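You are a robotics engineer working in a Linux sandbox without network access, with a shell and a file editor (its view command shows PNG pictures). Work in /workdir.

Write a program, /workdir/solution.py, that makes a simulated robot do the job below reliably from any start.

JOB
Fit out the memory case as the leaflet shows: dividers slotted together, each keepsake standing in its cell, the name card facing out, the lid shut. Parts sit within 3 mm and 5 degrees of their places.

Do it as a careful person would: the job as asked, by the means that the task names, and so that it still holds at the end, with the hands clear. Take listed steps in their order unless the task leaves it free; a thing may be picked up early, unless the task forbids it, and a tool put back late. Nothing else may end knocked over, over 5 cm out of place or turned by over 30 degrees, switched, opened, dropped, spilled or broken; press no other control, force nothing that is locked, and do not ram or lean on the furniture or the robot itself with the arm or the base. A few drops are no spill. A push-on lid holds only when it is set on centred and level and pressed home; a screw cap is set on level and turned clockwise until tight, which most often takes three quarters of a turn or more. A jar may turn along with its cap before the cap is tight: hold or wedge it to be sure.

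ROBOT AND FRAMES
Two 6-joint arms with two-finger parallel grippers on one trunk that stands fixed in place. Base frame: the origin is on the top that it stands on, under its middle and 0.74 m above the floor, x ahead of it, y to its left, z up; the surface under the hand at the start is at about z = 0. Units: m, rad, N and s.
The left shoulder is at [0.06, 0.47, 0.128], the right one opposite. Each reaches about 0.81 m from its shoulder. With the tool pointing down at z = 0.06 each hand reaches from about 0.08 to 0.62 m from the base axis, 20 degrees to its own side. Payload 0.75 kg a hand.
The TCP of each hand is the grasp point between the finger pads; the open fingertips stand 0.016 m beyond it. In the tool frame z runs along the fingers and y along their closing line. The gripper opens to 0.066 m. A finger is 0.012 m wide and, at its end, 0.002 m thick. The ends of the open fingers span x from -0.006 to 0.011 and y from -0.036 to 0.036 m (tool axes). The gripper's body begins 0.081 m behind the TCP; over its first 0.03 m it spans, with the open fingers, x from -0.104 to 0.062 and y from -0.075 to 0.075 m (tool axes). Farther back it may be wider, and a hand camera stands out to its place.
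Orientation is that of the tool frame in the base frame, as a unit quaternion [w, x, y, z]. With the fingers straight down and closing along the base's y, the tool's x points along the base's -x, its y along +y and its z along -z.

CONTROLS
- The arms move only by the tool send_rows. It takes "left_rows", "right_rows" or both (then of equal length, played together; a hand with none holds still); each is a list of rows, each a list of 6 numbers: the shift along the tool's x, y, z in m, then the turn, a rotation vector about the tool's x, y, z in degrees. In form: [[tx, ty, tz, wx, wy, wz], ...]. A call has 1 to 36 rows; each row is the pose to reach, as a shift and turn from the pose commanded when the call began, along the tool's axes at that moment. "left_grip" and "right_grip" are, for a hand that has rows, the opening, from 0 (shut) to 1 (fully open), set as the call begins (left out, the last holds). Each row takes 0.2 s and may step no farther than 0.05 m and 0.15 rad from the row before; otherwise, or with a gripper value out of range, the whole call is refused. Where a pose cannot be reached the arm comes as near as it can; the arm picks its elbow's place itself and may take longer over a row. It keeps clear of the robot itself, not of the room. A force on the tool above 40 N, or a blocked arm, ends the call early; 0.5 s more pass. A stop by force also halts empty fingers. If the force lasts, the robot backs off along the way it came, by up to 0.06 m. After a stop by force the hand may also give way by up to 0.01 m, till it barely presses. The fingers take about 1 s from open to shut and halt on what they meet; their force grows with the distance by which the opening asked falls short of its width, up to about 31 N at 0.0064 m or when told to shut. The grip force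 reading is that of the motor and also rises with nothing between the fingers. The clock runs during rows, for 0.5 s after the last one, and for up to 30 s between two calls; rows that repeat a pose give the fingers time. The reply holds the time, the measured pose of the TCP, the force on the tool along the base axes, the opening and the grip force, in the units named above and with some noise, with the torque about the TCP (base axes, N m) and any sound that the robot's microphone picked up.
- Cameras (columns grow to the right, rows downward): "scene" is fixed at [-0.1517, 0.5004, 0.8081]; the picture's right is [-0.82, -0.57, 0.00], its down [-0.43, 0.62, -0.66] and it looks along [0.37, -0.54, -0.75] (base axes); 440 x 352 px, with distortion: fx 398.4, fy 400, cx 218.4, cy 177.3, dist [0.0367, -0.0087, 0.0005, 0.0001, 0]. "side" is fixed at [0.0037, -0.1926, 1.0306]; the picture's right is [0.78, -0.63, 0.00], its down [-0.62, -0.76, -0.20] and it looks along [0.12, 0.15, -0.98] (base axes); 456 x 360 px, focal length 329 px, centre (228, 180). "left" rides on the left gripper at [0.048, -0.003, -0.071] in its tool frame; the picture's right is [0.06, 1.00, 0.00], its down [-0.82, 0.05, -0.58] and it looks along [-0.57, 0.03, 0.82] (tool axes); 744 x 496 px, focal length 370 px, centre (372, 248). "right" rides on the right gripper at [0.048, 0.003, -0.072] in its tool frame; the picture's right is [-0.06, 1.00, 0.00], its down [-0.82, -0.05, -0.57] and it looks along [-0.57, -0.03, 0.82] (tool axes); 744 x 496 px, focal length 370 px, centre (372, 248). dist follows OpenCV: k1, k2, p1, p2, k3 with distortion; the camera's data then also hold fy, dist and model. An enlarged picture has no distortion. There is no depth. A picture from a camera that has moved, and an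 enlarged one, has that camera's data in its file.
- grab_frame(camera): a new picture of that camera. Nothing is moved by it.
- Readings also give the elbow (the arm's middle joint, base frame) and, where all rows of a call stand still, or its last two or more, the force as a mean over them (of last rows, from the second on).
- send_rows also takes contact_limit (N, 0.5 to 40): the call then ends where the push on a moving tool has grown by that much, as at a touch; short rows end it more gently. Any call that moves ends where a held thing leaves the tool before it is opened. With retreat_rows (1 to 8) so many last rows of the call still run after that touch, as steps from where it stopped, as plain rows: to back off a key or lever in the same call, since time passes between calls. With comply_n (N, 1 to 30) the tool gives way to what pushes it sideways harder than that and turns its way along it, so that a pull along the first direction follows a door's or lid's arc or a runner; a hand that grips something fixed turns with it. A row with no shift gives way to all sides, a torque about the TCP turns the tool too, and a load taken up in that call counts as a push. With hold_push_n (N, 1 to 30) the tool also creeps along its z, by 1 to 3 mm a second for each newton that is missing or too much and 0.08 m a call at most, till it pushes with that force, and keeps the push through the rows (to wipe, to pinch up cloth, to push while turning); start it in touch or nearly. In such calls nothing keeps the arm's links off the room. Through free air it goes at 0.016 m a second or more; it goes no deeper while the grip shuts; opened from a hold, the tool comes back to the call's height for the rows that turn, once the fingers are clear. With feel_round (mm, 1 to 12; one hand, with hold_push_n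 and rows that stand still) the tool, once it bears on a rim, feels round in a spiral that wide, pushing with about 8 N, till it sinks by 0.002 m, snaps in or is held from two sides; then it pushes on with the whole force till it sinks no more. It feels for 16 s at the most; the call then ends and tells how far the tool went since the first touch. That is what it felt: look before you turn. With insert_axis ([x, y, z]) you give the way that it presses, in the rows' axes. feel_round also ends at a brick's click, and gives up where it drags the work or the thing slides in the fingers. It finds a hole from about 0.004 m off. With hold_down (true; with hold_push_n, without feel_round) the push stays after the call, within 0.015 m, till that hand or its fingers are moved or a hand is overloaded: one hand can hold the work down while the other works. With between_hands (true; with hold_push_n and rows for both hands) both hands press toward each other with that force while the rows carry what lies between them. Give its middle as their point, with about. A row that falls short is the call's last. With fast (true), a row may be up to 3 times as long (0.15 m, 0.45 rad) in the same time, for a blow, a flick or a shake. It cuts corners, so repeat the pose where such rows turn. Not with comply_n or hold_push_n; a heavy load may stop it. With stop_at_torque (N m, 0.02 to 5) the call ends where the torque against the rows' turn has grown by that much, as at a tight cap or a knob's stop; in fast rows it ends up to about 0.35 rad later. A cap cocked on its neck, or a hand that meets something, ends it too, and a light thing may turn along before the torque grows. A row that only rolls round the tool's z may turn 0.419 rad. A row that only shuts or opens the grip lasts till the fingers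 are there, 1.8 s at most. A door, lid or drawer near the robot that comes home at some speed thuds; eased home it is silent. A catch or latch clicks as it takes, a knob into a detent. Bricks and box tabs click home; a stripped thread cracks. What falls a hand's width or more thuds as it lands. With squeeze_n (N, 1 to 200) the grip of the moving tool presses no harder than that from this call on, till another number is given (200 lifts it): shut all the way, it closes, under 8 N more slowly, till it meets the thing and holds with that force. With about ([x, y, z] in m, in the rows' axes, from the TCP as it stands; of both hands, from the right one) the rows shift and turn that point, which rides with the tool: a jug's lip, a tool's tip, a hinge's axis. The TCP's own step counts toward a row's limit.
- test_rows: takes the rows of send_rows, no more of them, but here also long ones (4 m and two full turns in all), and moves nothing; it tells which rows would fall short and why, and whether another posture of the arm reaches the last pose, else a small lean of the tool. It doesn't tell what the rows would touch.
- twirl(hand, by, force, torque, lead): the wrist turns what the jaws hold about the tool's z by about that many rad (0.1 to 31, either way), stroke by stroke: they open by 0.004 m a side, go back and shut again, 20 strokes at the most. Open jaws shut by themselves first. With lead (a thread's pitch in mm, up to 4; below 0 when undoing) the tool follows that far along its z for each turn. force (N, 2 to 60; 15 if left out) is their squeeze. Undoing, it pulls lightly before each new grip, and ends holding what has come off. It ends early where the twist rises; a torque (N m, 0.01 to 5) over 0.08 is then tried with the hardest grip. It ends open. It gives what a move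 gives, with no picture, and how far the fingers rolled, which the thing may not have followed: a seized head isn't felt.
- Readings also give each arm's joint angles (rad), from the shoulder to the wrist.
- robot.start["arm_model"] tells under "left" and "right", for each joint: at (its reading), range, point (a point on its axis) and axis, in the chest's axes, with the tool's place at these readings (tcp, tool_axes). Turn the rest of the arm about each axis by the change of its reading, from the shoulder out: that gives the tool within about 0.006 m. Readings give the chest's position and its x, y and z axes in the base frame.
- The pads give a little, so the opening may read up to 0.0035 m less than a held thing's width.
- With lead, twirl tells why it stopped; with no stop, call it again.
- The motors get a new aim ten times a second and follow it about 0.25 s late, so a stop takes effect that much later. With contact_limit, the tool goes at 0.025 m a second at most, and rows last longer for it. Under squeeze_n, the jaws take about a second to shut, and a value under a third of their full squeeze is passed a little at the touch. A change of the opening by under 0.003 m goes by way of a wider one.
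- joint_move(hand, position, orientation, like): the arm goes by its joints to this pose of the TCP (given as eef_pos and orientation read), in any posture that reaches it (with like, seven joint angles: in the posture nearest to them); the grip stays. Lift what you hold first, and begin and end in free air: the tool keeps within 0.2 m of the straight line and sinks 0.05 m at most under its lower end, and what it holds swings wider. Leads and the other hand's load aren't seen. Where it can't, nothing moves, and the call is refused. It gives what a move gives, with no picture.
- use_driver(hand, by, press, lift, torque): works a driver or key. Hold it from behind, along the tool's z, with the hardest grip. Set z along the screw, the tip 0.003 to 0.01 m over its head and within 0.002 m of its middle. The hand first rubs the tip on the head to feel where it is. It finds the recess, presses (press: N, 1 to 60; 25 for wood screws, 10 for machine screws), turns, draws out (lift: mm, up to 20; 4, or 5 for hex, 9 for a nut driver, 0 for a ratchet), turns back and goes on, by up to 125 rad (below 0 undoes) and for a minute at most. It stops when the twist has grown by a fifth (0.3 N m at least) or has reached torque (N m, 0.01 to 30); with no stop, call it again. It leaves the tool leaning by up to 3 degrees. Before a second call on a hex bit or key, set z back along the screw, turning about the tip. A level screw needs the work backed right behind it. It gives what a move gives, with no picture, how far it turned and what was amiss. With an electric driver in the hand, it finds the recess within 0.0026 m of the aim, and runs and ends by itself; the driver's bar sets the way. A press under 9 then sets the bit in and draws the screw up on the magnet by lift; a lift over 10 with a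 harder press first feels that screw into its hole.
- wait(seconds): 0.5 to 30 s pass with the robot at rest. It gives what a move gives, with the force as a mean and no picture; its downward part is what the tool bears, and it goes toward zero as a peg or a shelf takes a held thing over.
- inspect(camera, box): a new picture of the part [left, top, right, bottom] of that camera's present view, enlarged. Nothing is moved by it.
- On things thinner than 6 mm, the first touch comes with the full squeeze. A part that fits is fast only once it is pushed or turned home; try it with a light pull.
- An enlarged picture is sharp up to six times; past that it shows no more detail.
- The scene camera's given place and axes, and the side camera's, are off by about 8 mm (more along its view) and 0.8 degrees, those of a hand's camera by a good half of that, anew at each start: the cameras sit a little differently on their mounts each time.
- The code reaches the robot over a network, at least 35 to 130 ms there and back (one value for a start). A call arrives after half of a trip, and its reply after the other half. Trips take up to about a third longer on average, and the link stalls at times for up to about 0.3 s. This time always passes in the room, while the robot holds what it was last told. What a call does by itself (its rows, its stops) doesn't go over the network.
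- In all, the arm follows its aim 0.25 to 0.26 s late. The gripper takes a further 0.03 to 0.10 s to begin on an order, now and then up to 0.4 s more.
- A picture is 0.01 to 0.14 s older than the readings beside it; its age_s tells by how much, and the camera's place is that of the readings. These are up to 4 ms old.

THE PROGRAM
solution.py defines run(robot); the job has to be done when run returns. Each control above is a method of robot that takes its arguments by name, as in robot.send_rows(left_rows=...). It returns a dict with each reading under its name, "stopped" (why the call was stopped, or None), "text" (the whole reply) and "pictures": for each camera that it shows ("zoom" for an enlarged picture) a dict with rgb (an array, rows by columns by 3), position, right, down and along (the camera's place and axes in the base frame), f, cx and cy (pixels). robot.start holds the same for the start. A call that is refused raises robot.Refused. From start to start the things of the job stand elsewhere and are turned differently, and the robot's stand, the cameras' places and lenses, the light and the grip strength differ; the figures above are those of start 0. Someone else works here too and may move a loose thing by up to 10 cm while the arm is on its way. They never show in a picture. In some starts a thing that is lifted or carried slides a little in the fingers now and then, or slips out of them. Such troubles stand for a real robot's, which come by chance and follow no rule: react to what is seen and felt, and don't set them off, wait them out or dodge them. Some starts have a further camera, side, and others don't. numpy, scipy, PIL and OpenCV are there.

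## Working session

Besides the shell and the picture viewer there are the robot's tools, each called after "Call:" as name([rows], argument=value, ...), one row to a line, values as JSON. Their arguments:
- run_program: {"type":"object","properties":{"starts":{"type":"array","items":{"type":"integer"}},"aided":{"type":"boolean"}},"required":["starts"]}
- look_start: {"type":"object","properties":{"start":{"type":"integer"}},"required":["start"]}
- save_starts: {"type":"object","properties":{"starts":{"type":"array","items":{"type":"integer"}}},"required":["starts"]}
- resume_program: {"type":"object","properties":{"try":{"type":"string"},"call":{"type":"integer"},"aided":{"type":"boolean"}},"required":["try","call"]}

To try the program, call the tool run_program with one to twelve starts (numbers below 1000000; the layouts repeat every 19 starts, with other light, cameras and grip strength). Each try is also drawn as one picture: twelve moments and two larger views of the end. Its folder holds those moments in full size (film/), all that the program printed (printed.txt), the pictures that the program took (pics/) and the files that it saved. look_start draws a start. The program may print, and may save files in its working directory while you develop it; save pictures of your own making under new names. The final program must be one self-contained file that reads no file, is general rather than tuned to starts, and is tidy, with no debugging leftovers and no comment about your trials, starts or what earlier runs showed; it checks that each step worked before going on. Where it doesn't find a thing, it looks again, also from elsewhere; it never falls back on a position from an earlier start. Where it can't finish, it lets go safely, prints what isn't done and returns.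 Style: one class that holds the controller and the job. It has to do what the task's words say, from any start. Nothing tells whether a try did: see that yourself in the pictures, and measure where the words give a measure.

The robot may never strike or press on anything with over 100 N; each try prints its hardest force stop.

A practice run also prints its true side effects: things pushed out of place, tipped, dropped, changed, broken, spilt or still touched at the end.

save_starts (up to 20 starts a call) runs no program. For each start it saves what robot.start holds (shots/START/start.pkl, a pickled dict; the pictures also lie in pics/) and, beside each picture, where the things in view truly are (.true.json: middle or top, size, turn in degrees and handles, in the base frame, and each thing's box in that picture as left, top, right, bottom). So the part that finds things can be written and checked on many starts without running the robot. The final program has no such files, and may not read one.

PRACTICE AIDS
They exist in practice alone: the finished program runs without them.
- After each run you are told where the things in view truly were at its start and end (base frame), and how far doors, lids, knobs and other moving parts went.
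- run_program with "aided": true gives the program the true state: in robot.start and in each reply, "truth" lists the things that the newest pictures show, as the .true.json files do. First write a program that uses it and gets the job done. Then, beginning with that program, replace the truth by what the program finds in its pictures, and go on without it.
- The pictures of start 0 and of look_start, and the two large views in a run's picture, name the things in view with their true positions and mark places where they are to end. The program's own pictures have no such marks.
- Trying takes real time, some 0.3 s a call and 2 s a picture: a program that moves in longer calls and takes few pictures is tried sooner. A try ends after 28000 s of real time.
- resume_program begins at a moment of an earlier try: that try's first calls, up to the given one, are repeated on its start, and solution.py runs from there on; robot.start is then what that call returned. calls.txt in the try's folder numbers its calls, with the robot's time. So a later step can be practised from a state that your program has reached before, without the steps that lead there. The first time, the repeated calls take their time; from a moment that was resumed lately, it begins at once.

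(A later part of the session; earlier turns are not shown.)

```bash
cd /workdir && cat src/30_arms.py
```

```text
class MemoryCaseJob:
    """The controller and the job."""

    def __init__(self, robot):
        self.robot = robot
        self.now = robot.start
        self.random = np.random.default_rng(0)
        self.arms = {hand: self.make_arm(hand) for hand in HANDS}
        self.bodies = {}

    # ------------------------------------------------------------ kinematics

    def make_arm(self, hand):
        start, joints = self.robot.start, [0, 1, 3, 4, 5, 6]
        model, chest = start["arm_model"][hand], np.array(start["chest position"])
        axis = np.array(model["axis"])[joints]
        tcp = pose(model["tcp"] + chest, Rotation.from_matrix(np.transpose(model["tool_axes"])).as_matrix())
        limits = np.array(model["range"])[joints]
        limits[2] = limits[2, 0] + 0.15, min(limits[2, 1], 2.76)  # the elbow stays off straight and off fully folded
        return NS(zero=np.array(model["at"])[joints], range=limits, joints=joints,
                  point=np.array(model["point"])[joints] + chest, axis=axis / np.linalg.norm(axis, axis=1)[:, None],
                  tcp=tcp, aim=tcp, grip=1.0, fixes=[], gain=None, held=None, mount=MOUNT[hand], tint=np.zeros(3, np.float32),
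                  sag=np.array([0, -7, 2, 0, 0, 0]) * 1e-3, stick=np.array([5, 11, 6, 1.5, 1.5, 3.5]) * 1e-3,
                  given_mount=inv(tcp) @ self.make_view(hand, start["pictures"][hand]).given)

    def forward(self, hand, q):
        """The tool's pose at joint angles q, and its Jacobian."""
        arm, R, p = self.arms[hand], np.eye(3), np.zeros(3)
        axes, points = np.zeros((6, 3)), np.zeros((6, 3))
        for i in range(6):
            axes[i], points[i] = R @ arm.axis[i], R @ arm.point[i] + p
            R = R @ rot(arm.axis[i] * (q[i] - arm.zero[i]))
            p = points[i] - R @ arm.point[i]
        T = pose(p, R) @ arm.tcp
        return T, np.vstack([np.cross(axes, T[:3, 3] - points).T, axes.T])

    def inverse(self, hand, T, q=None):
        """Joint angles that give the pose T, or None."""
        arm = self.arms[hand]
        if q is None:
            a, b = (P[:2, 3] - arm.point[0, :2] for P in (T, arm.tcp))
            swing = np.angle(complex(*a) / complex(*b))
            q = [arm.zero[0] + arm.axis[0, 2] * swing, 0.3, 1.3, 0, 1.55, 0]
        q = np.array(q, float)
        for _ in range(25):
            reached, J = self.forward(hand, q)
            error = delta(T, reached)
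            if np.abs(error).max() < 1e-5:
                q[5] = np.angle(np.exp(1j * q[5]))
                return q
            step = np.linalg.solve(J.T @ J + 1e-5 * np.eye(6), J.T @ error)
            q += step * min(1, 0.6 / np.abs(step[:5]).max())
        return None

    def posture(self, hand, goal):
        """Joint angles for a true pose, if they leave room for corrections; else None."""
        arm = self.arms[hand]
        q = self.inverse(hand, goal)
        if q is not None:
            q = self.inverse(hand, nudge(goal, -self.misreading(hand, q)[0]), q)
        low, high = arm.range.T + [[0.1, 0.04, 0.25, 1.5, 2.03, 0.1], [-0.1, -0.04, -0.07, -1.5, -0.06, -0.1]]
        return q if q is not None and ((low < q) & (q < high)).all() else None

    def reading(self, hand):
        """The tool's pose and the joint angles as the motors read them."""
        w, x, y, z = self.now[hand + "_orientation"]
        T = pose(self.now[hand + "_eef_pos"], Rotation.from_quat([x, y, z, w]).as_matrix())
        q = np.array(self.now[hand + "_joint angles"])[self.arms[hand].joints]
        reached, J = self.forward(hand, q)
        A = J / np.repeat([0.1 * MM, 0.0006], 3)[:, None]
        b = delta(T, reached) / np.repeat([0.1 * MM, 0.0006], 3)
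        q = q + np.linalg.solve(A.T @ A + np.eye(6) / 0.0006 ** 2, A.T @ b)
        return self.forward(hand, q)[0], q

    # ------------------------------------------------------------ true pose against read pose

    @staticmethod
    def kinship(A, B):
        """Prior covariance of the reading's error between two lists of postures."""
        apart = (((np.array([a.q for a in A])[:, None] - [b.q for b in B]) * [0.6, 1, 1, 1, 1, 0.15]) ** 2).sum(2)
        joint = (np.array([15, 30, 30, 20, 30, 20]) ** 2
                 + np.array([3, 12, 12, 6, 10, 3]) ** 2 * np.exp(-apart / 2 / 1.0 ** 2)[..., None]
                 + np.array([0.7, 1, 1, 1.5, 1.5, 1.5]) ** 2 * np.exp(-np.sqrt(apart) / 0.15)[..., None]) * 1e-6
        K = np.einsum("aik,abk,bjk->aibj", [a.J for a in A], joint, [b.J for b in B], optimize=True)
        K += np.einsum("aik,kl,bjl->aibj", [a.base for a in A], spread(15, 1.2), [b.base for b in B], optimize=True)
        return K.reshape(6 * len(A), 6 * len(B))

    def station(self, hand, q):
        T, J = self.forward(hand, q)
        return NS(q=q, J=J, base=lever(T[:3, 3] - self.arms[hand].point[0]))

    def misreading(self, hand, q, doubt=False):
        """The change from the read to the true pose at q (a Gaussian process over the camera's fixes)."""
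        arm, here = self.arms[hand], [self.station(hand, q)]
        if not arm.fixes:
            return np.zeros(6), self.kinship(here, here)
        K = self.kinship(here, arm.fixes)
        return K @ arm.weights, self.kinship(here, here) - K @ arm.gain @ K.T + spread(0.1, 0.03) if doubt else None

    def learn(self, hand, q, error, covariance):
        arm, fix = self.arms[hand], self.station(hand, q)
        fix.error, fix.covariance = error, covariance + spread(0.1, 0.03)
        arm.fixes = [f for f in arm.fixes if np.abs(f.q - q).max() > 0.01][-90:] + [fix]
        arm.gain = np.linalg.inv(self.kinship(arm.fixes, arm.fixes) + block_diag(*[f.covariance for f in arm.fixes]))
        arm.weights = arm.gain @ np.concatenate([f.error for f in arm.fixes])

    def where(self, hand):
        """The tool's true pose."""
        T, q = self.reading(hand)
        return nudge(T, self.misreading(hand, q)[0])

    def to_read(self, hand, goal):
        """What the motors read when the tool truly is at goal."""
        T, q = goal, None
        for _ in range(2):
            q = self.inverse(hand, T, q)
            if q is None:
                raise Trouble(f"the {hand} hand cannot reach there")
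            T = nudge(goal, -self.misreading(hand, q)[0])
        return T

    # ------------------------------------------------------------ motion

    def play(self, hand, aims, **options):
        """Runs commanded poses, one a row. False if the arm stopped short."""
        arm = self.arms[hand]
        for first in range(0, len(aims), 36):
            steps = [delta(inv(arm.aim) @ T, np.eye(4)) for T in aims[first:first + 36]]
            rows = [np.r_[d[:3], d[3:] / DEG].tolist() for d in steps]
            self.now = self.robot.send_rows(**{hand + "_rows": rows}, **options)
            short = bool(self.now["stopped"]) or "out of reach" in self.now["text"]
            arm.aim = self.reading(hand)[0] if short else aims[first:first + 36][-1]
            if arm.held:
                self.check_hold(hand)
            if short:
                return False
        return True

    def check_hold(self, hand):
        """Takes the held thing along in the model, or gives it up if the fingers have shut on nothing."""
        arm, body = self.arms[hand], self.bodies[self.arms[hand].held]
        body.T = self.where(hand) @ body.grasp
        if self.now[hand + "_opening"] < 0.4 * body.width - 0.5 * MM:
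            name, arm.held = arm.held, None
            raise Trouble(f"the {name} slipped out of the fingers")

    def take_hold(self, hand, name, middle, **options):
        """Shuts the fingers, which centres the given point of the body between them. Returns their opening."""
        body = self.bodies[name]
        body.width = self.set_grip(hand, 0, **options)
        body.grasp = inv(self.where(hand)) @ body.T
        body.grasp[1, 3] -= apply(body.grasp, middle)[1]
        self.arms[hand].held, body.sure, body.seat = name, False, None
        return body.width

    def release(self, hand, width):
        """Opens to the given width, rises clear and opens fully. Fingers that open against something draw back first."""
        self.arms[hand].held = None
        reached = self.set_grip(hand, width, squeeze_n=200)
        if reached < width - 1 * MM:
            self.set_grip(hand, reached - 2.2 * MM)
        self.move(hand, raised(self.where(hand), 0.05), speed=0.012, free=False)
        self.set_grip(hand, FULL_OPEN)
        self.bodies["case"].doubt = self.case_play()

    def route(self, hand, goals, speed):
        """Joint angles along straight lines through true poses, easing in and out; speed is in m a row."""
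        a, qa = self.reading(hand)
        path = [qa]
        for goal in goals:
            b = self.to_read(hand, goal)
            qb = self.inverse(hand, b)
            count = int(max(np.linalg.norm(b[:3, 3] - a[:3, 3]) / speed, np.abs(qb - qa)[[0, 5]].max() / 0.16,
                            np.linalg.norm(delta(b, a)[3:]) / 0.1)) + 1
            share = np.arange(1, count + 1) / count
            for s in share - 0.25 * np.sin(2 * np.pi * share) / (2 * np.pi):
                between = pose(a[:3, 3] + s * (b[:3, 3] - a[:3, 3]), self.forward(hand, qa + s * (qb - qa))[0][:3, :3])
                q = self.inverse(hand, between, path[-1])
                path.append(qa + s * (qb - qa) if q is None else q)
            a, qa = b, qb

    def follow(self, hand, path, free=True, **options):
        """Leads the joints along a path, aiming ahead of each by its friction; in free air, learns that friction."""
        arm, aims = self.arms[hand], []
        way = np.clip(np.diff(path, axis=0) / 0.0015, -1, 1)
        lead = path[1:] + arm.sag + way * arm.stick
        for q in lead:
            last = aims[-1] if aims else arm.aim
            d = delta(self.forward(hand, q)[0], last)
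            count = int(max(np.linalg.norm(d[:3]) / 0.049, np.linalg.norm(d[3:]) / 0.148)) + 1
            aims += [nudge(last, d * (i + 1) / count) for i in range(count)]
        done = self.play(hand, aims, **options)
        if done and free:
            miss = np.clip(path[-1] - self.reading(hand)[1], -0.012, 0.012)
            arm.sag = arm.sag + (0.45 if len(path) > 3 else 0.25) * miss
            arm.stick = np.clip(arm.stick + 0.12 * way[-1] * miss, 0.0005, 0.02)
        return done

    def move(self, hand, *goals, speed=0.034, **options):
        return self.follow(hand, self.route(hand, goals, speed), **options)

    def settle(self, hand, goal, within=0.7 * MM, tries=5):
        """Corrects in small steps until the tool is at goal."""
        for _ in range(tries):
            error = delta(goal, self.where(hand)) * [1, 1, 0.35, 0.04, 0.04, 0.04]
            if np.linalg.norm(error) < within:
                break
            self.move(hand, goal)

    def set_grip(self, hand, width, **options):
        arm = self.arms[hand]
        arm.grip = float(np.clip(width / FULL_OPEN, 0, 1))
        self.play(hand, [arm.aim], **{hand + "_grip": arm.grip}, **options)
        return self.now[hand + "_opening"]

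    # ------------------------------------------------------------ keeping clear

    @staticmethod
    def gripper_hull(T, width):
        """Balls (x, y, z, radius) that stand for the fingers and the gripper."""
        balls = np.vstack([(FINGER_HULL + [0, width / 2, 0, 0]) * [1, s, 1, 1] for s in SIGNS] + [GRIPPER_HULL])
        return np.c_[apply(T, balls[:, :3]), balls[:, 3]]

    def hull(self, hand, T, q, width):
        """The same with the forearm, the elbow and what the hand holds."""
        arm = self.arms[hand]
        elbow = arm.point[2]
        for i in (1, 0):
            elbow = rot(arm.axis[i] * (q[i] - arm.zero[i])) @ (elbow - arm.point[i]) + arm.point[i]
        forearm = np.linspace(apply(T, [0, 0, -0.2]), elbow, 7)
        return np.vstack([self.gripper_hull(T, width), np.c_[forearm, [0.045] * 6 + [0.085]], self.load_hull(hand, T)])

    def load_hull(self, hand, T):
        if not self.arms[hand].held:
            return np.zeros((0, 4))
        body = self.bodies[self.arms[hand].held]
        return np.c_[apply(T @ body.grasp, body.shape.sole), np.full(len(body.shape.sole), MM)]

    def room(self, balls, ignore=()):
        """The least distance from the balls to the things on the table and to the robot's feet and post."""
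        P, radius = balls[:, :3], balls[:, 3]

        def to_drum(Q, centre, r, top):
            return np.maximum(np.linalg.norm(Q[:, :2] - centre, axis=1) - r, Q[:, 2] - top)
        gaps = [to_drum(P, 0, 0.053, 0.09), to_drum(P, np.outer(P[:, 2] - 0.07, [-0.3, 0]), 0.035, 1)]
        gaps += [to_drum(P, arm.point[0, :2], 0.112, 0.13) for arm in self.arms.values()]
        for name, body in self.bodies.items():
            s, Q = body.shape, apply(inv(body.T), P)
            if name in ignore:
                continue
            if s.radius:
                gaps.append(np.maximum(to_drum(Q, 0, s.radius, s.height), -Q[:, 2]))
            else:
                out = np.abs(Q[:, None] - (s.lo + s.hi) / 2) - (s.hi - s.lo) / 2
                gaps.append((np.linalg.norm(np.maximum(out, 0), axis=2) + np.minimum(out.max(2), 0)).min(1))
        return (np.min(gaps, 0) - radius).min()

    def apart(self, balls, others):
        return (np.linalg.norm(balls[:, None, :3] - others[:, :3], axis=2) - balls[:, 3:] - others[:, 3]).min()

    def present_hull(self, hand):
        return self.hull(hand, self.where(hand), self.reading(hand)[1], self.now[hand + "_opening"])

    def travel(self, hand, goal, height=0.095, speed=0.034):
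        """Goes up to a safe height, across by the clearest of a few ways, and down to goal."""
        arm, here = self.arms[hand], self.where(hand)
        other, width = self.present_hull(OTHER[hand]), self.now[hand + "_opening"]
        first, last = ([raised(T, height - T[2, 3])] * int(T[2, 3] < height - 0.004) for T in (here, goal))
        if np.linalg.norm(goal[:2, 3] - here[:2, 3]) < 0.012 and np.linalg.norm(delta(goal, here)[3:]) < 0.2:
            first = last = []
        a, b = ([here] + first)[-1], (last + [goal])[0]
        half = self.forward(hand, (self.reading(hand)[1] + self.inverse(hand, self.to_read(hand, b))) / 2)[0]
        middle = (a[:3, 3] + b[:3, 3]) / 2
        front = np.r_[self.bodies["board"].T[0, 3], middle[1:]]
        best = None
        for via in (None, half[:3, 3], front, front + [0, 0, 0.06], front + [0.07, 0, 0.03], middle + [0, 0, 0.1]):
            try:
                path = self.route(hand, first + ([] if via is None else [pose(via, half[:3, :3])]) + last + [goal], speed)
            except Trouble:
                continue
            gap = 0.02 if ((path > arm.range[:, 0]) & (path < arm.range[:, 1])).all() else -1
            for q in path[1:-1]:
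                T = nudge(self.forward(hand, q)[0], self.misreading(hand, q)[0])
                if min(np.linalg.norm(T[:2, 3] - end[:2, 3]) for end in (here, goal)) > 0.012:
                    balls = self.hull(hand, T, q, width)
                    gap = min(gap, self.room(balls, [arm.held]), self.apart(balls, other) - 0.01)
            if best is None or gap > best[0] + 0.002:
                best = gap, path
            if gap > 0.008:
                break
        if best is None or best[0] < -0.008 or not self.follow(hand, best[1]):
            raise Trouble(f"the {hand} hand has no clear way")

    def parking(self, hand):
        """The hand's place aside, in front of its own shoulder."""
        return tool(self.arms[hand].point[0] * [1, 0.96, 0] + [0.25, 0, 0.2], 0)

    def is_parked(self, hand):
        return np.linalg.norm(np.array(self.now[hand + "_eef_pos"]) - self.parking(hand)[:3, 3]) < 0.05

    def park(self, hand):
        if not self.is_parked(hand):
            self.travel(hand, self.parking(hand))

    def viewpoint(self, hand, target, bearing, distance, height, rise=8):
        """The tool pose from which the camera sees target that many degrees beyond its picture's middle."""
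        T = tool((0, 0, 0), bearing, np.arctan2(distance, height) / DEG - 35 - rise)
        camera = target + [-distance * np.cos(bearing * DEG), -distance * np.sin(bearing * DEG), height]
        return pose(camera - apply(T, self.arms[hand].mount[:3, 3]), T[:3, :3])

    def bearing(self, hand, point):
        """The direction from the hand's shoulder to a point, in degrees."""
        return np.angle(complex(*(point[:2] - self.arms[hand].point[0, :2])), deg=True)

    def vantage(self, hand, points, avoid, face=(0, 0, 0)):
        """A pose from which this hand sees the points between its fingers while the other hand fills the hulls in avoid.

        It looks as squarely as it can onto a face with the given normal.
        """
        view = self.make_view(hand, self.robot.start["pictures"][hand])
        blocked = cv2.dilate(self.finger_pixels(view, FULL_OPEN), np.ones((31, 31), np.uint8))
        target, options = points.mean(0), []
        natural = self.bearing(hand, target) * 0.8
        for bearing in natural + np.arange(-50, 51, 10):
            for distance in np.arange(0.18, 0.4, 0.02):
                for height in (0.12, 0.15, 0.19, 0.23):
                    sight = np.array([distance * np.cos(bearing * DEG), distance * np.sin(bearing * DEG), -height])
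                    length = np.linalg.norm(sight)
                    cost = length + abs(bearing - natural) / 700 - 0.4 * min(abs(sight @ face) / length, 0.65)
                    options.append((cost, bearing, distance, height))
        for _, bearing, distance, height in sorted(options):
            T = self.viewpoint(hand, target, bearing, distance, height, rise=4)
            if self.read_at(blocked, self.project(view, points, T @ self.arms[hand].mount)[0][None], 1).any():
                continue
            q = self.posture(hand, T)
            if q is not None:
                balls = self.hull(hand, T, q, FULL_OPEN)
                if self.room(balls) > 0.015 and self.apart(balls, np.vstack(avoid)) > 0.035:
                    return T
        raise Trouble(f"the {hand} hand finds no place to watch from")
```

```bash
cd /workdir && cat src/40_vision.py
```

```text
    # ------------------------------------------------------------ pictures

    @staticmethod
    def make_view(camera, picture):
        rgb, f, cx, cy = picture["rgb"], picture["f"], picture["cx"], picture["cy"]
        if "dist" in picture:
            given = np.array([[f, 0, cx - 0.5], [0, picture["fy"], cy - 0.5], [0, 0, 1]])
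            plain = np.array([[f, 0, cx - 0.5], [0, f, cy - 0.5], [0, 0, 1]])
            rgb = cv2.undistort(rgb, given, np.array(picture["dist"]), None, plain)
        axes = Rotation.from_matrix(np.transpose([picture["right"], picture["down"], picture["along"]]))
        T = pose(picture["position"], axes.as_matrix())
        return NS(camera=camera, rgb=rgb.astype(np.float32), f=f, centre=np.array([cx - 0.5, cy - 0.5]),
                  size=np.array(rgb.shape[1::-1]), given=T, T=T, hidden=np.zeros(rgb.shape[:2], np.uint8))

    @staticmethod
    def project(view, P, T=None):
        """Pixels and depths of points."""
        C = apply(inv(view.T if T is None else T), P)
        return view.centre + view.f * C[..., :2] / np.maximum(C[..., 2:], 1e-3), C[..., 2]

    @staticmethod
    def rays(view, uv):
        return np.concatenate([(uv - view.centre) / view.f, np.ones(uv.shape[:-1] + (1,))], -1) @ view.T[:3, :3].T

    @staticmethod
    def read_at(image, uv, outside=0):
        """The picture's values at pixels uv, whose shape is (n, m, 2)."""
        return cv2.remap(image, uv.astype(np.float32), None, cv2.INTER_LINEAR, borderValue=(outside,) * 3)

    def calibrate(self, hand, view):
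        """Finds how the camera sits on the hand, from the edges of the open fingers."""
        P, along, side = [], [], []
        for s in SIGNS:
            corner = (FINGER + [0, FULL_OPEN / 2, 0]) * [1, s, 1]
            for a, b, count in ((0, 1, 30), (1, 2, 8), (3, 4, 25)):
                P.append(corner[a] + np.linspace(0.12, 0.88, count)[:, None] * (corner[b] - corner[a]))
                along += [corner[b] - corner[a]] * count
                side += [s] * count
        P, along, side = np.vstack(P), np.array(along), np.array(side)
        grey, d, prior = cv2.GaussianBlur(view.rgb.mean(2), (0, 0), 0.7), np.zeros(6), np.linalg.inv(spread(3.5, 0.4))
        for reach in (45, 35, 25, 10, 4, 3):
            uv = self.project(view, P, nudge(MOUNT[hand], d))[0]
            tangent = self.project(view, P + along * MM, nudge(MOUNT[hand], d))[0] - uv
            normal = tangent[:, ::-1] * [1, -1] * (side / np.linalg.norm(tangent, axis=1))[:, None]
            offsets = np.arange(-reach - 4, reach + 5.0)
            line = self.read_at(grey, uv[:, None] + offsets[:, None] * normal[:, None])
            slope = gaussian_filter1d(line, 1, order=1)
            step = (slope / (gaussian_filter1d(line, 1.5) + 8) * (np.roll(line, 4, 1) < 80))[:, 4:-4]
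            best, row = step.argmax(1), np.arange(len(P))
            edge = uv + (offsets + self.peak_shift(slope))[row, best + 4][:, None] * normal
            seen = (step[row, best] > 0.1) & (uv > 5).all(1) & (uv < view.size - 5).all(1)

            def misfit(change):
                return ((self.project(view, P, nudge(MOUNT[hand], change))[0] - edge) * normal).sum(1)[seen]
            for _ in range(6):
                r = misfit(d)
                J = np.stack([(misfit(d + e * 1e-5) - r) / 1e-5 for e in np.eye(6)], 1)
                scale = max(2 * np.median(np.abs(r)), 0.5)
                weighted = J.T * 0.3 / (scale ** 2 + r ** 2)
                d = d - np.linalg.solve(weighted @ J + prior, weighted @ r + prior @ d)
        self.arms[hand].mount = nudge(MOUNT[hand], d)
        return (np.abs(misfit(d)) < 0.6).sum() > 0.75 * len(P)

    @staticmethod
    def peak_shift(curve):
        """For each sample of each row, how far off the top of the parabola through its neighbours is."""
        before, after = np.roll(curve, 1, 1), np.roll(curve, -1, 1)
        return np.clip(0.5 * (before - after) / np.minimum(before - 2 * curve + after, -1e-6), -0.5, 0.5)

    def snap(self, camera, points=None):
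        """A picture with its expected pose; enlarged round the given points, if any."""
        arm = self.arms[camera]
        if points is None:
            picture = self.robot.grab_frame(camera=camera)["pictures"][camera]
        else:
            whole = self.make_view(camera, self.robot.start["pictures"][camera])
            uv = self.project(whole, points, self.where(camera) @ arm.mount)[0]
            half = whole.size / 2 * np.clip(((np.ptp(uv, axis=0) + 30) / whole.size).max(), 0.2, 0.95)
            middle = np.clip((uv.min(0) + uv.max(0)) / 2, half, whole.size - half)
            box = np.r_[middle - half, middle + half].round().astype(int).tolist()
            picture = self.robot.inspect(camera=camera, box=box)["pictures"]["zoom"]
        return self.hand_view(camera, picture)

    def hand_view(self, hand, picture):
        arm, view = self.arms[hand], self.make_view(hand, picture)
        view.read = view.given @ inv(arm.given_mount)
        view.q = self.inverse(hand, view.read, self.reading(hand)[1])
        error, view.doubt = self.misreading(hand, view.q, doubt=True)
        view.pivot = nudge(view.read, error)[:3, 3]
        view.T = nudge(view.read, error) @ arm.mount
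        view.fingers = self.finger_pixels(view, self.now[hand + "_opening"])
        view.hidden = cv2.dilate(view.fingers | self.robot_pixels(view), np.ones((9, 9), np.uint8))
        return view

    def finger_pixels(self, view, width):
        outline = np.vstack([FINGER[0] + 0.5 * (FINGER[0] - FINGER[1]), FINGER,
                             [[0.0172, 0.02, -0.026], [0.018, 0.07, -0.03], [-0.01, 0.07, -0.05]]])
        mask = np.zeros_like(view.hidden)
        for s in SIGNS:
            uv = self.project(view, (outline + [0, width / 2, 0]) * [1, s, 1], self.arms[view.camera].mount)[0]
            cv2.fillPoly(mask, [uv.round().astype(np.int32)], 1)
        return mask

    @staticmethod
    def robot_pixels(view):
        """Large dark grey patches: the arms."""
        smooth = cv2.GaussianBlur(view.rgb, (0, 0), 1.2)
        top = smooth.max(2)
        dark = ((top < 75) & (top - smooth.min(2) < 7 + 0.12 * top)).astype(np.uint8)
        _, label, stats, _ = cv2.connectedComponentsWithStats(cv2.morphologyEx(dark, cv2.MORPH_OPEN, np.ones((7, 7))))
        return ((stats[:, 4] > 8000)[label] & (label > 0)).astype(np.uint8)

    # ------------------------------------------------------------ matching the model's edges

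    def cast(self, origin, rays, ignore=()):
        """For each ray: the distance to the first body, that body's number, and its colour there."""
        depth, owner, colour = np.full(len(rays), np.inf), np.full(len(rays), -1), np.zeros((len(rays), 3))
        for number, (name, body) in enumerate(self.bodies.items()):
            if name in ignore:
                continue
            o, D, s = apply(inv(body.T), origin), rays @ body.T[:3, :3], body.shape
            slowness = 1 / np.where(np.abs(D) < 1e-9, 1e-9, D)
            a, b = (s.lo.min(0) - o) * slowness, (s.hi.max(0) - o) * slowness
            near = np.flatnonzero(np.minimum(a, b).max(1) < np.maximum(a, b).min(1))
            a, b = (slowness[near].T[:, :, None] * (side - o).T[:, None, :] for side in (s.lo, s.hi))
            enter = np.minimum(a, b)
            first = enter.max(0)
            first[(first > np.maximum(a, b).min(0)) | (first < 0)] = np.inf
            box, row = first.argmin(1), np.arange(len(near))
            won = first[row, box] < depth[near]
            upward = np.abs(body.T[2, :3])[enter[:, row, box].argmax(0)]
            depth[near[won]], owner[near[won]] = first[row, box][won], number
            colour[near[won]] = (s.colour[box] * (0.5 + 0.5 * upward)[:, None])[won]
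        return depth, owner, colour

    def edge_samples(self, view, names, spacing, ruled=True):
        """Points on the bodies' edges that the view should show clearly, with the colours on both sides."""
        parts = []
        for number, (name, body) in enumerate(self.bodies.items()):
            if name not in names:
                continue
            s, P = body.shape, apply(body.T, body.shape.points)
            uv, depth = self.project(view, P)
            facing = np.einsum("nij,nj->ni", s.faces, apply(inv(body.T), view.T[:3, 3]) - s.points).max(1) >= 0
            k = np.flatnonzero(facing & (depth > 0.02) & (uv > 4).all(1) & (uv < view.size - 5).all(1) & (ruled | ~s.ruled))
            tangent = self.project(view, P[k] + s.step[k] @ body.T[:3, :3].T)[0] - uv[k]
            length = np.linalg.norm(tangent, axis=1) + 1e-9
            pick = np.diff(np.floor(np.cumsum(length / spacing / (1 + s.ruled[k]))), prepend=0) > 0
            k = k[pick]
            parts.append(dict(P=P[k], uv=uv[k], depth=depth[k], tangent=(tangent / length[:, None])[pick], ruled=s.ruled[k],
                              edge=s.edge[k] + 10000 * number, body=np.full(len(k), name, object),
                              printed=np.full(len(k), s.printed)))
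        S = {key: np.concatenate([part[key] for part in parts]) for key in parts[0]}
        S["normal"] = S["tangent"][:, ::-1] * [-1, 1]

        def beside(offset):
            return self.cast(view.T[:3, 3], self.rays(view, S["uv"] + offset * S["normal"]))

        def keep(mask):
            S.update({key: value[mask] for key, value in S.items()})
        keep(view.hidden[tuple(S["uv"].round().astype(int).T[::-1])] == 0)
        (near_a, _, S["a"]), (near_b, _, S["b"]) = beside(-0.05), beside(0.05)
        ahead = np.minimum(near_a, near_b) - S["depth"]
        keep((ahead > -0.4 * MM) & (ahead < 2 * MM) & ((np.abs(S["a"] - S["b"]).max(1) < 12) == S["ruled"]))
        keep(np.all([np.abs(beside(offset)[2] - S[side]).max(1) < 12
                     for side, offset in (("a", -1.3), ("a", -2.8), ("b", 1.3), ("b", 2.8))], 0))
        return NS(**S)

    def edge_evidence(self, view, S, reach):
        """Across each sample: how well each pixel looks like the expected edge, and its exact offset."""
        offsets = np.arange(-reach - 4, reach + 5.0)
        uv = S.uv[:, None] + offsets[:, None] * S.normal[:, None]
        line = sum(self.read_at(view.rgb, uv + t * S.tangent[:, None]) for t in (-2, 0, 2)) / 3
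        level = gaussian_filter1d(line.mean(2), 1.5) + 8
        mix = np.array([[1 / 6, 1 / 6, 1 / 6], [1.2, -1.2, 0], [0.5, 0.5, -1]])
        contrast = np.log((S.b + 8) / (S.a + 8)) @ mix.T
        size, mean = np.linalg.norm(contrast, axis=1)[:, None] + 1e-9, (S.a + S.b) / 2 + 8
        signal = np.einsum("nsc,nc->ns", line, contrast / size @ mix / mean * mean.mean(1)[:, None])
        ruled = S.ruled[:, None]
        curve = np.where(ruled, -gaussian_filter1d(line.mean(2), 1.2, order=2), gaussian_filter1d(signal, 1, order=1))
        curve[S.printed] = np.linalg.norm(gaussian_filter1d(line[S.printed], 1, axis=1, order=1), axis=2) / 1.7
        size[S.printed] = 0.4
        strength = curve / level * np.where(ruled, 45, 3.2 / size)
        peak = (curve > np.roll(curve, 1, 1)) & (curve >= np.roll(curve, -1, 1)) & ~(ruled & (strength > 4))
        score = np.clip((strength - 0.12) / 0.4, 0, 1) * peak * (self.read_at(view.hidden, uv, 1) == 0)
        return score[:, 4:-4], (offsets + self.peak_shift(curve))[:, 4:-4]

    def edge_jacobian(self, view, S, names):
        """Pixels across each edge for each change of the camera ("camera") and of the named bodies."""
        slant = -((S.uv - view.centre) * S.normal).sum(1) / view.f
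        pull = np.c_[S.normal, slant] * (view.f / S.depth)[:, None] @ view.T[:3, :3].T
        blocks = []
        for name in names:
            if name == "camera":
                pivot, moves = view.pivot, -np.ones(len(pull))
            else:
                pivot, moves = self.bodies[name].T[:3, 3], np.isin(S.body, [name] + self.seated() * (name == "case"))
            blocks.append(np.c_[pull, np.cross(S.P - pivot, pull)] * moves[:, None])
        return np.hstack(blocks)

    def shift(self, view, name, d):
        if name == "camera":
            view.T, view.pivot = nudge(view.T, d, view.pivot), view.pivot + d[:3]
        else:
            self.bodies[name].T = nudge(self.bodies[name].T, d)
            for rider in self.seated():
                self.bodies[rider].T = self.bodies["case"].T @ self.bodies[rider].seat

    def seated(self):
        return [name for name, body in self.bodies.items() if body.seat is not None]

    def search(self, view, name, names, doubt):
        """Moves the camera or one body, within its doubt, to where most edges of the named bodies match."""
        total = np.zeros(6)
        for _ in range(3):
            S = self.edge_samples(view, names, 12, ruled=False)
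            if len(S.P) < 8:
                break
            J = self.edge_jacobian(view, S, [name])
            reach = int(min(3 * np.sqrt(np.percentile(((J @ doubt) * J).sum(1), 80)), 80))
            if reach < 4:
                break
            score, offsets = self.edge_evidence(view, S, reach + 2)[0], np.arange(-reach - 2, reach + 3)
            mean, root, precision = np.zeros(6), np.linalg.cholesky(doubt), np.linalg.inv(doubt)
            for width in np.geomspace(max(reach / 6, 2), max(reach / 25, 1.2), 7):
                field = np.stack([(score * np.exp(-0.5 * ((offsets - o) / width) ** 2)).max(1) for o in offsets], 1)
                field[:, [0, -1]] = 0
                X = mean + self.random.standard_normal((1500, 6)) @ root.T
                index = np.clip((X @ J.T).round().astype(int) + reach + 2, 0, len(offsets) - 1)
                value = field[np.arange(len(J)), index].sum(1) - 0.5 * ((X @ precision) * X).sum(1)
                elite = X[np.argsort(-value)[:60]]
                mean, root = elite.mean(0), np.linalg.cholesky(1.5 * np.cov(elite.T) + 1e-5 * doubt)
            self.shift(view, name, mean)
            total, doubt = total + mean, doubt * 0.06
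        return total

    def match(self, view, doubts, names):
        """Fits the poses named in doubts to the edges of the named bodies.

        Returns for each fitted pose its change and covariance, and for each body the share and
        number of its edge samples that were found.
        """
        steady = [name for name in names if name not in doubts or name == "case"]
        total = np.concatenate([self.search(view, name, steady if name == "camera" else [name], doubt)
                                for name, doubt in doubts.items()])
        prior = np.linalg.inv(block_diag(*doubts.values()))
        posterior, support = np.linalg.inv(prior), {name: (0, 0) for name in names}
        for width in (2.5, 1.5, 1.0):
            S = self.edge_samples(view, names, 6)
            if len(S.P) < 8:
                break
            J, d, row = self.edge_jacobian(view, S, doubts), np.zeros(len(total)), np.arange(len(S.P))
            score, offset = self.edge_evidence(view, S, 7)
            _, group, count = np.unique(S.edge, return_inverse=True, return_counts=True)
            variance = 0.3 ** 2 + count[group] * (0.22 ** 2 + (0.1 * MM * view.f / S.depth) ** 2)
            for _ in range(6):
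                fits = score / (1 + ((offset - (J @ d)[:, None]) / width) ** 2) ** 2
                best = fits.argmax(1)
                weighted = J.T * fits[row, best] / variance
                posterior = np.linalg.inv(weighted @ J + prior)
                d = posterior @ (weighted @ offset[row, best] - prior @ total)
            for i, name in enumerate(doubts):
                self.shift(view, name, d[6 * i:6 * i + 6])
            total += d
            S.found = (score[row, best] > 0.15) & (np.abs(offset[row, best] - J @ d) < 1.3)
            for name in names:
                own = (S.body == name) & ~S.ruled
                support[name] = (S.found[own].sum() / max(own.sum(), 1), S.found[own].sum())
            view.samples = S
        return {name: (total[6 * i:6 * i + 6], posterior[6 * i:6 * i + 6, 6 * i:6 * i + 6])
                for i, name in enumerate(doubts)}, support

    def locate(self, view, loose=None, least=0.55):
        """Finds the true pose of a view and, with it, of the case and the loose bodies {name: doubt}.

        What it shows about the arm is learnt. Returns the support of each body, or None if the
        picture did not match.
        """
        case, loose = self.bodies["case"], loose or {}
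        names = [name for name, body in self.bodies.items() if body.sure or name in loose]
        before = {name: body.T for name, body in self.bodies.items()}, view.T, view.pivot
        for slack in (1, 4, 16):
            doubt = view.doubt * 2 * slack + spread(0.4, 0.1) * slack ** 2
            fitted, support = self.match(view, {"camera": doubt, "case": case.doubt + (slack - 1) / 3 * self.case_play(), **loose}, names)
            shares, counts = np.array([support[name] for name in names if name not in loose]).T
            if counts.sum() > 30 and counts.sum() > least * (counts / np.maximum(shares, 0.01)).sum():
                break
            view.T, view.pivot = before[1:]
            for name, T in before[0].items():
                self.bodies[name].T = T
        else:
            return None
        case.doubt = fitted["case"][1] + self.case_play() * 0.01
        change, posterior = fitted["camera"]
        covariance = np.linalg.inv(np.linalg.inv(posterior) - 0.98 * np.linalg.inv(doubt))
        error = delta(view.T @ inv(self.arms[view.camera].mount), view.read)
        self.learn(view.camera, view.q, error + covariance @ np.linalg.solve(doubt, 0.98 * change), covariance)
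        return support

    @staticmethod
    def case_play():
        """The case lies flat, with a little play between its stops."""
        return np.diag([0.8 * MM, 0.8 * MM, 0.02 * MM, 1e-4, 1e-4, 0.4 * DEG]) ** 2

    def look(self, hand, loose=None, points=None):
        view = self.snap(hand, points)
        view.support = self.locate(view, loose)
        return view

    def add_body(self, name, form, T, sure=False, doubt=None):
        """sure bodies serve to locate the cameras. grasp is a body's pose in the hand, seat that in the case."""
        self.bodies[name] = NS(shape=form, T=T, sure=sure, doubt=doubt, grasp=None, width=0, seat=None)

    # ------------------------------------------------------------ finding the board and the lid

    def top_down(self, view, z):
        """The view laid onto the level plane at z: the plane's points, their tones, and which of them show."""
        P = np.dstack([GROUND, np.full(GROUND.shape[:2], z)])
        uv, depth = self.project(view, P)
        return P, self.tones(self.read_at(view.rgb, uv)), (self.read_at(view.hidden, uv, 1) == 0) & (depth > 0.02)

    @staticmethod
    def place_pattern(layers, pattern, size, yaws):
        """The level pose at which a pattern, one map of weights for each top-down layer, scores best, and that score."""
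        u, v = np.meshgrid(*[np.arange(-size, size + 1, CELL)] * 2, indexing="ij")
        best = None
        for yaw in yaws:
            weights = pattern(u * np.cos(yaw * DEG) + v * np.sin(yaw * DEG), v * np.cos(yaw * DEG) - u * np.sin(yaw * DEG))
            score = sum(cv2.filter2D(layer.astype(np.float32), -1, weight.astype(np.float32), borderType=cv2.BORDER_CONSTANT)
                        for layer, weight in zip(layers, weights))
            spot = np.unravel_index(score.argmax(), score.shape)
            if best is None or score[spot] > best[1]:
                best = at(*GROUND[spot] / MM, 0, yaw), score[spot]
        return best

    def find_board(self, views):
        """The rough pose of the board: where its outline best covers the green in the views."""
        def pattern(x, y):
            out = np.max([MAT_X[0] - x, x - MAT_X[1], MAT_Y[0] - y, y - MAT_Y[1]], 0)
            return [np.where((out > 0) | ((np.abs(x) < 90) & (np.abs(y) < 120)), -1.0 * (out < 40), 1)]
        votes = 0
        for view in views:
            _, tones, shows = self.top_down(view, MAT_Z * MM)
            votes += shows * np.where((tones[..., 1] < -0.14) & (tones[..., 2] < -0.11), 1, -0.6 * (tones[..., 0] > -0.6))
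        return self.place_pattern([votes], pattern, 450, range(-180, 180, 2))[0]

    def spot_lid(self, view):
        """Looks for the lid's wooden frame anywhere in a view; if it is there, the lid becomes a body."""
        def pattern(x, y):
            out = np.maximum(np.abs(x) - 84, np.abs(y) - 114)
            frame = np.abs(out + 8) < 7.5
            return (frame - 0.6 * (np.abs(np.abs(out + 8) - 22) < 7)) / frame.sum(), -1.0 * frame / frame.sum()
        P, tones, shows = self.top_down(view, 17 * MM)
        eye, off = view.T[:3, 3], tones - self.arms[view.camera].tint - self.tones(np.array(WALNUT))
        shows[shows] = self.cast(eye, P[shows] - eye, ["lid"])[0] > 1
        wood = (off[..., 0] < 0.6) & (np.abs(off[..., 1]) < 0.17) & (np.abs(off[..., 2]) < 0.17)
        T, score = self.place_pattern([shows & wood, shows & ~wood], pattern, 170, range(-90, 90, 3))
        if score < 0.42:
            return False
        self.add_body("lid", LID, raised(T, 5 * MM))
        share, count = self.match(view, {"lid": spread([4, 4, 1], [1, 1, 2])}, ["lid"])[1]["lid"]
        for name in ["lid"] if share < 0.75 or count < 30 else [n for n in KEEPSAKES if n in self.bodies and self.on_lid(self.bodies[n].T)]:
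            del self.bodies[name]
        return "lid" in self.bodies

    def on_lid(self, T):
        return "lid" in self.bodies and (np.abs((inv(self.bodies["lid"].T) @ T)[:2, 3]) < LID.hi.max(0)[:2]).all()
```

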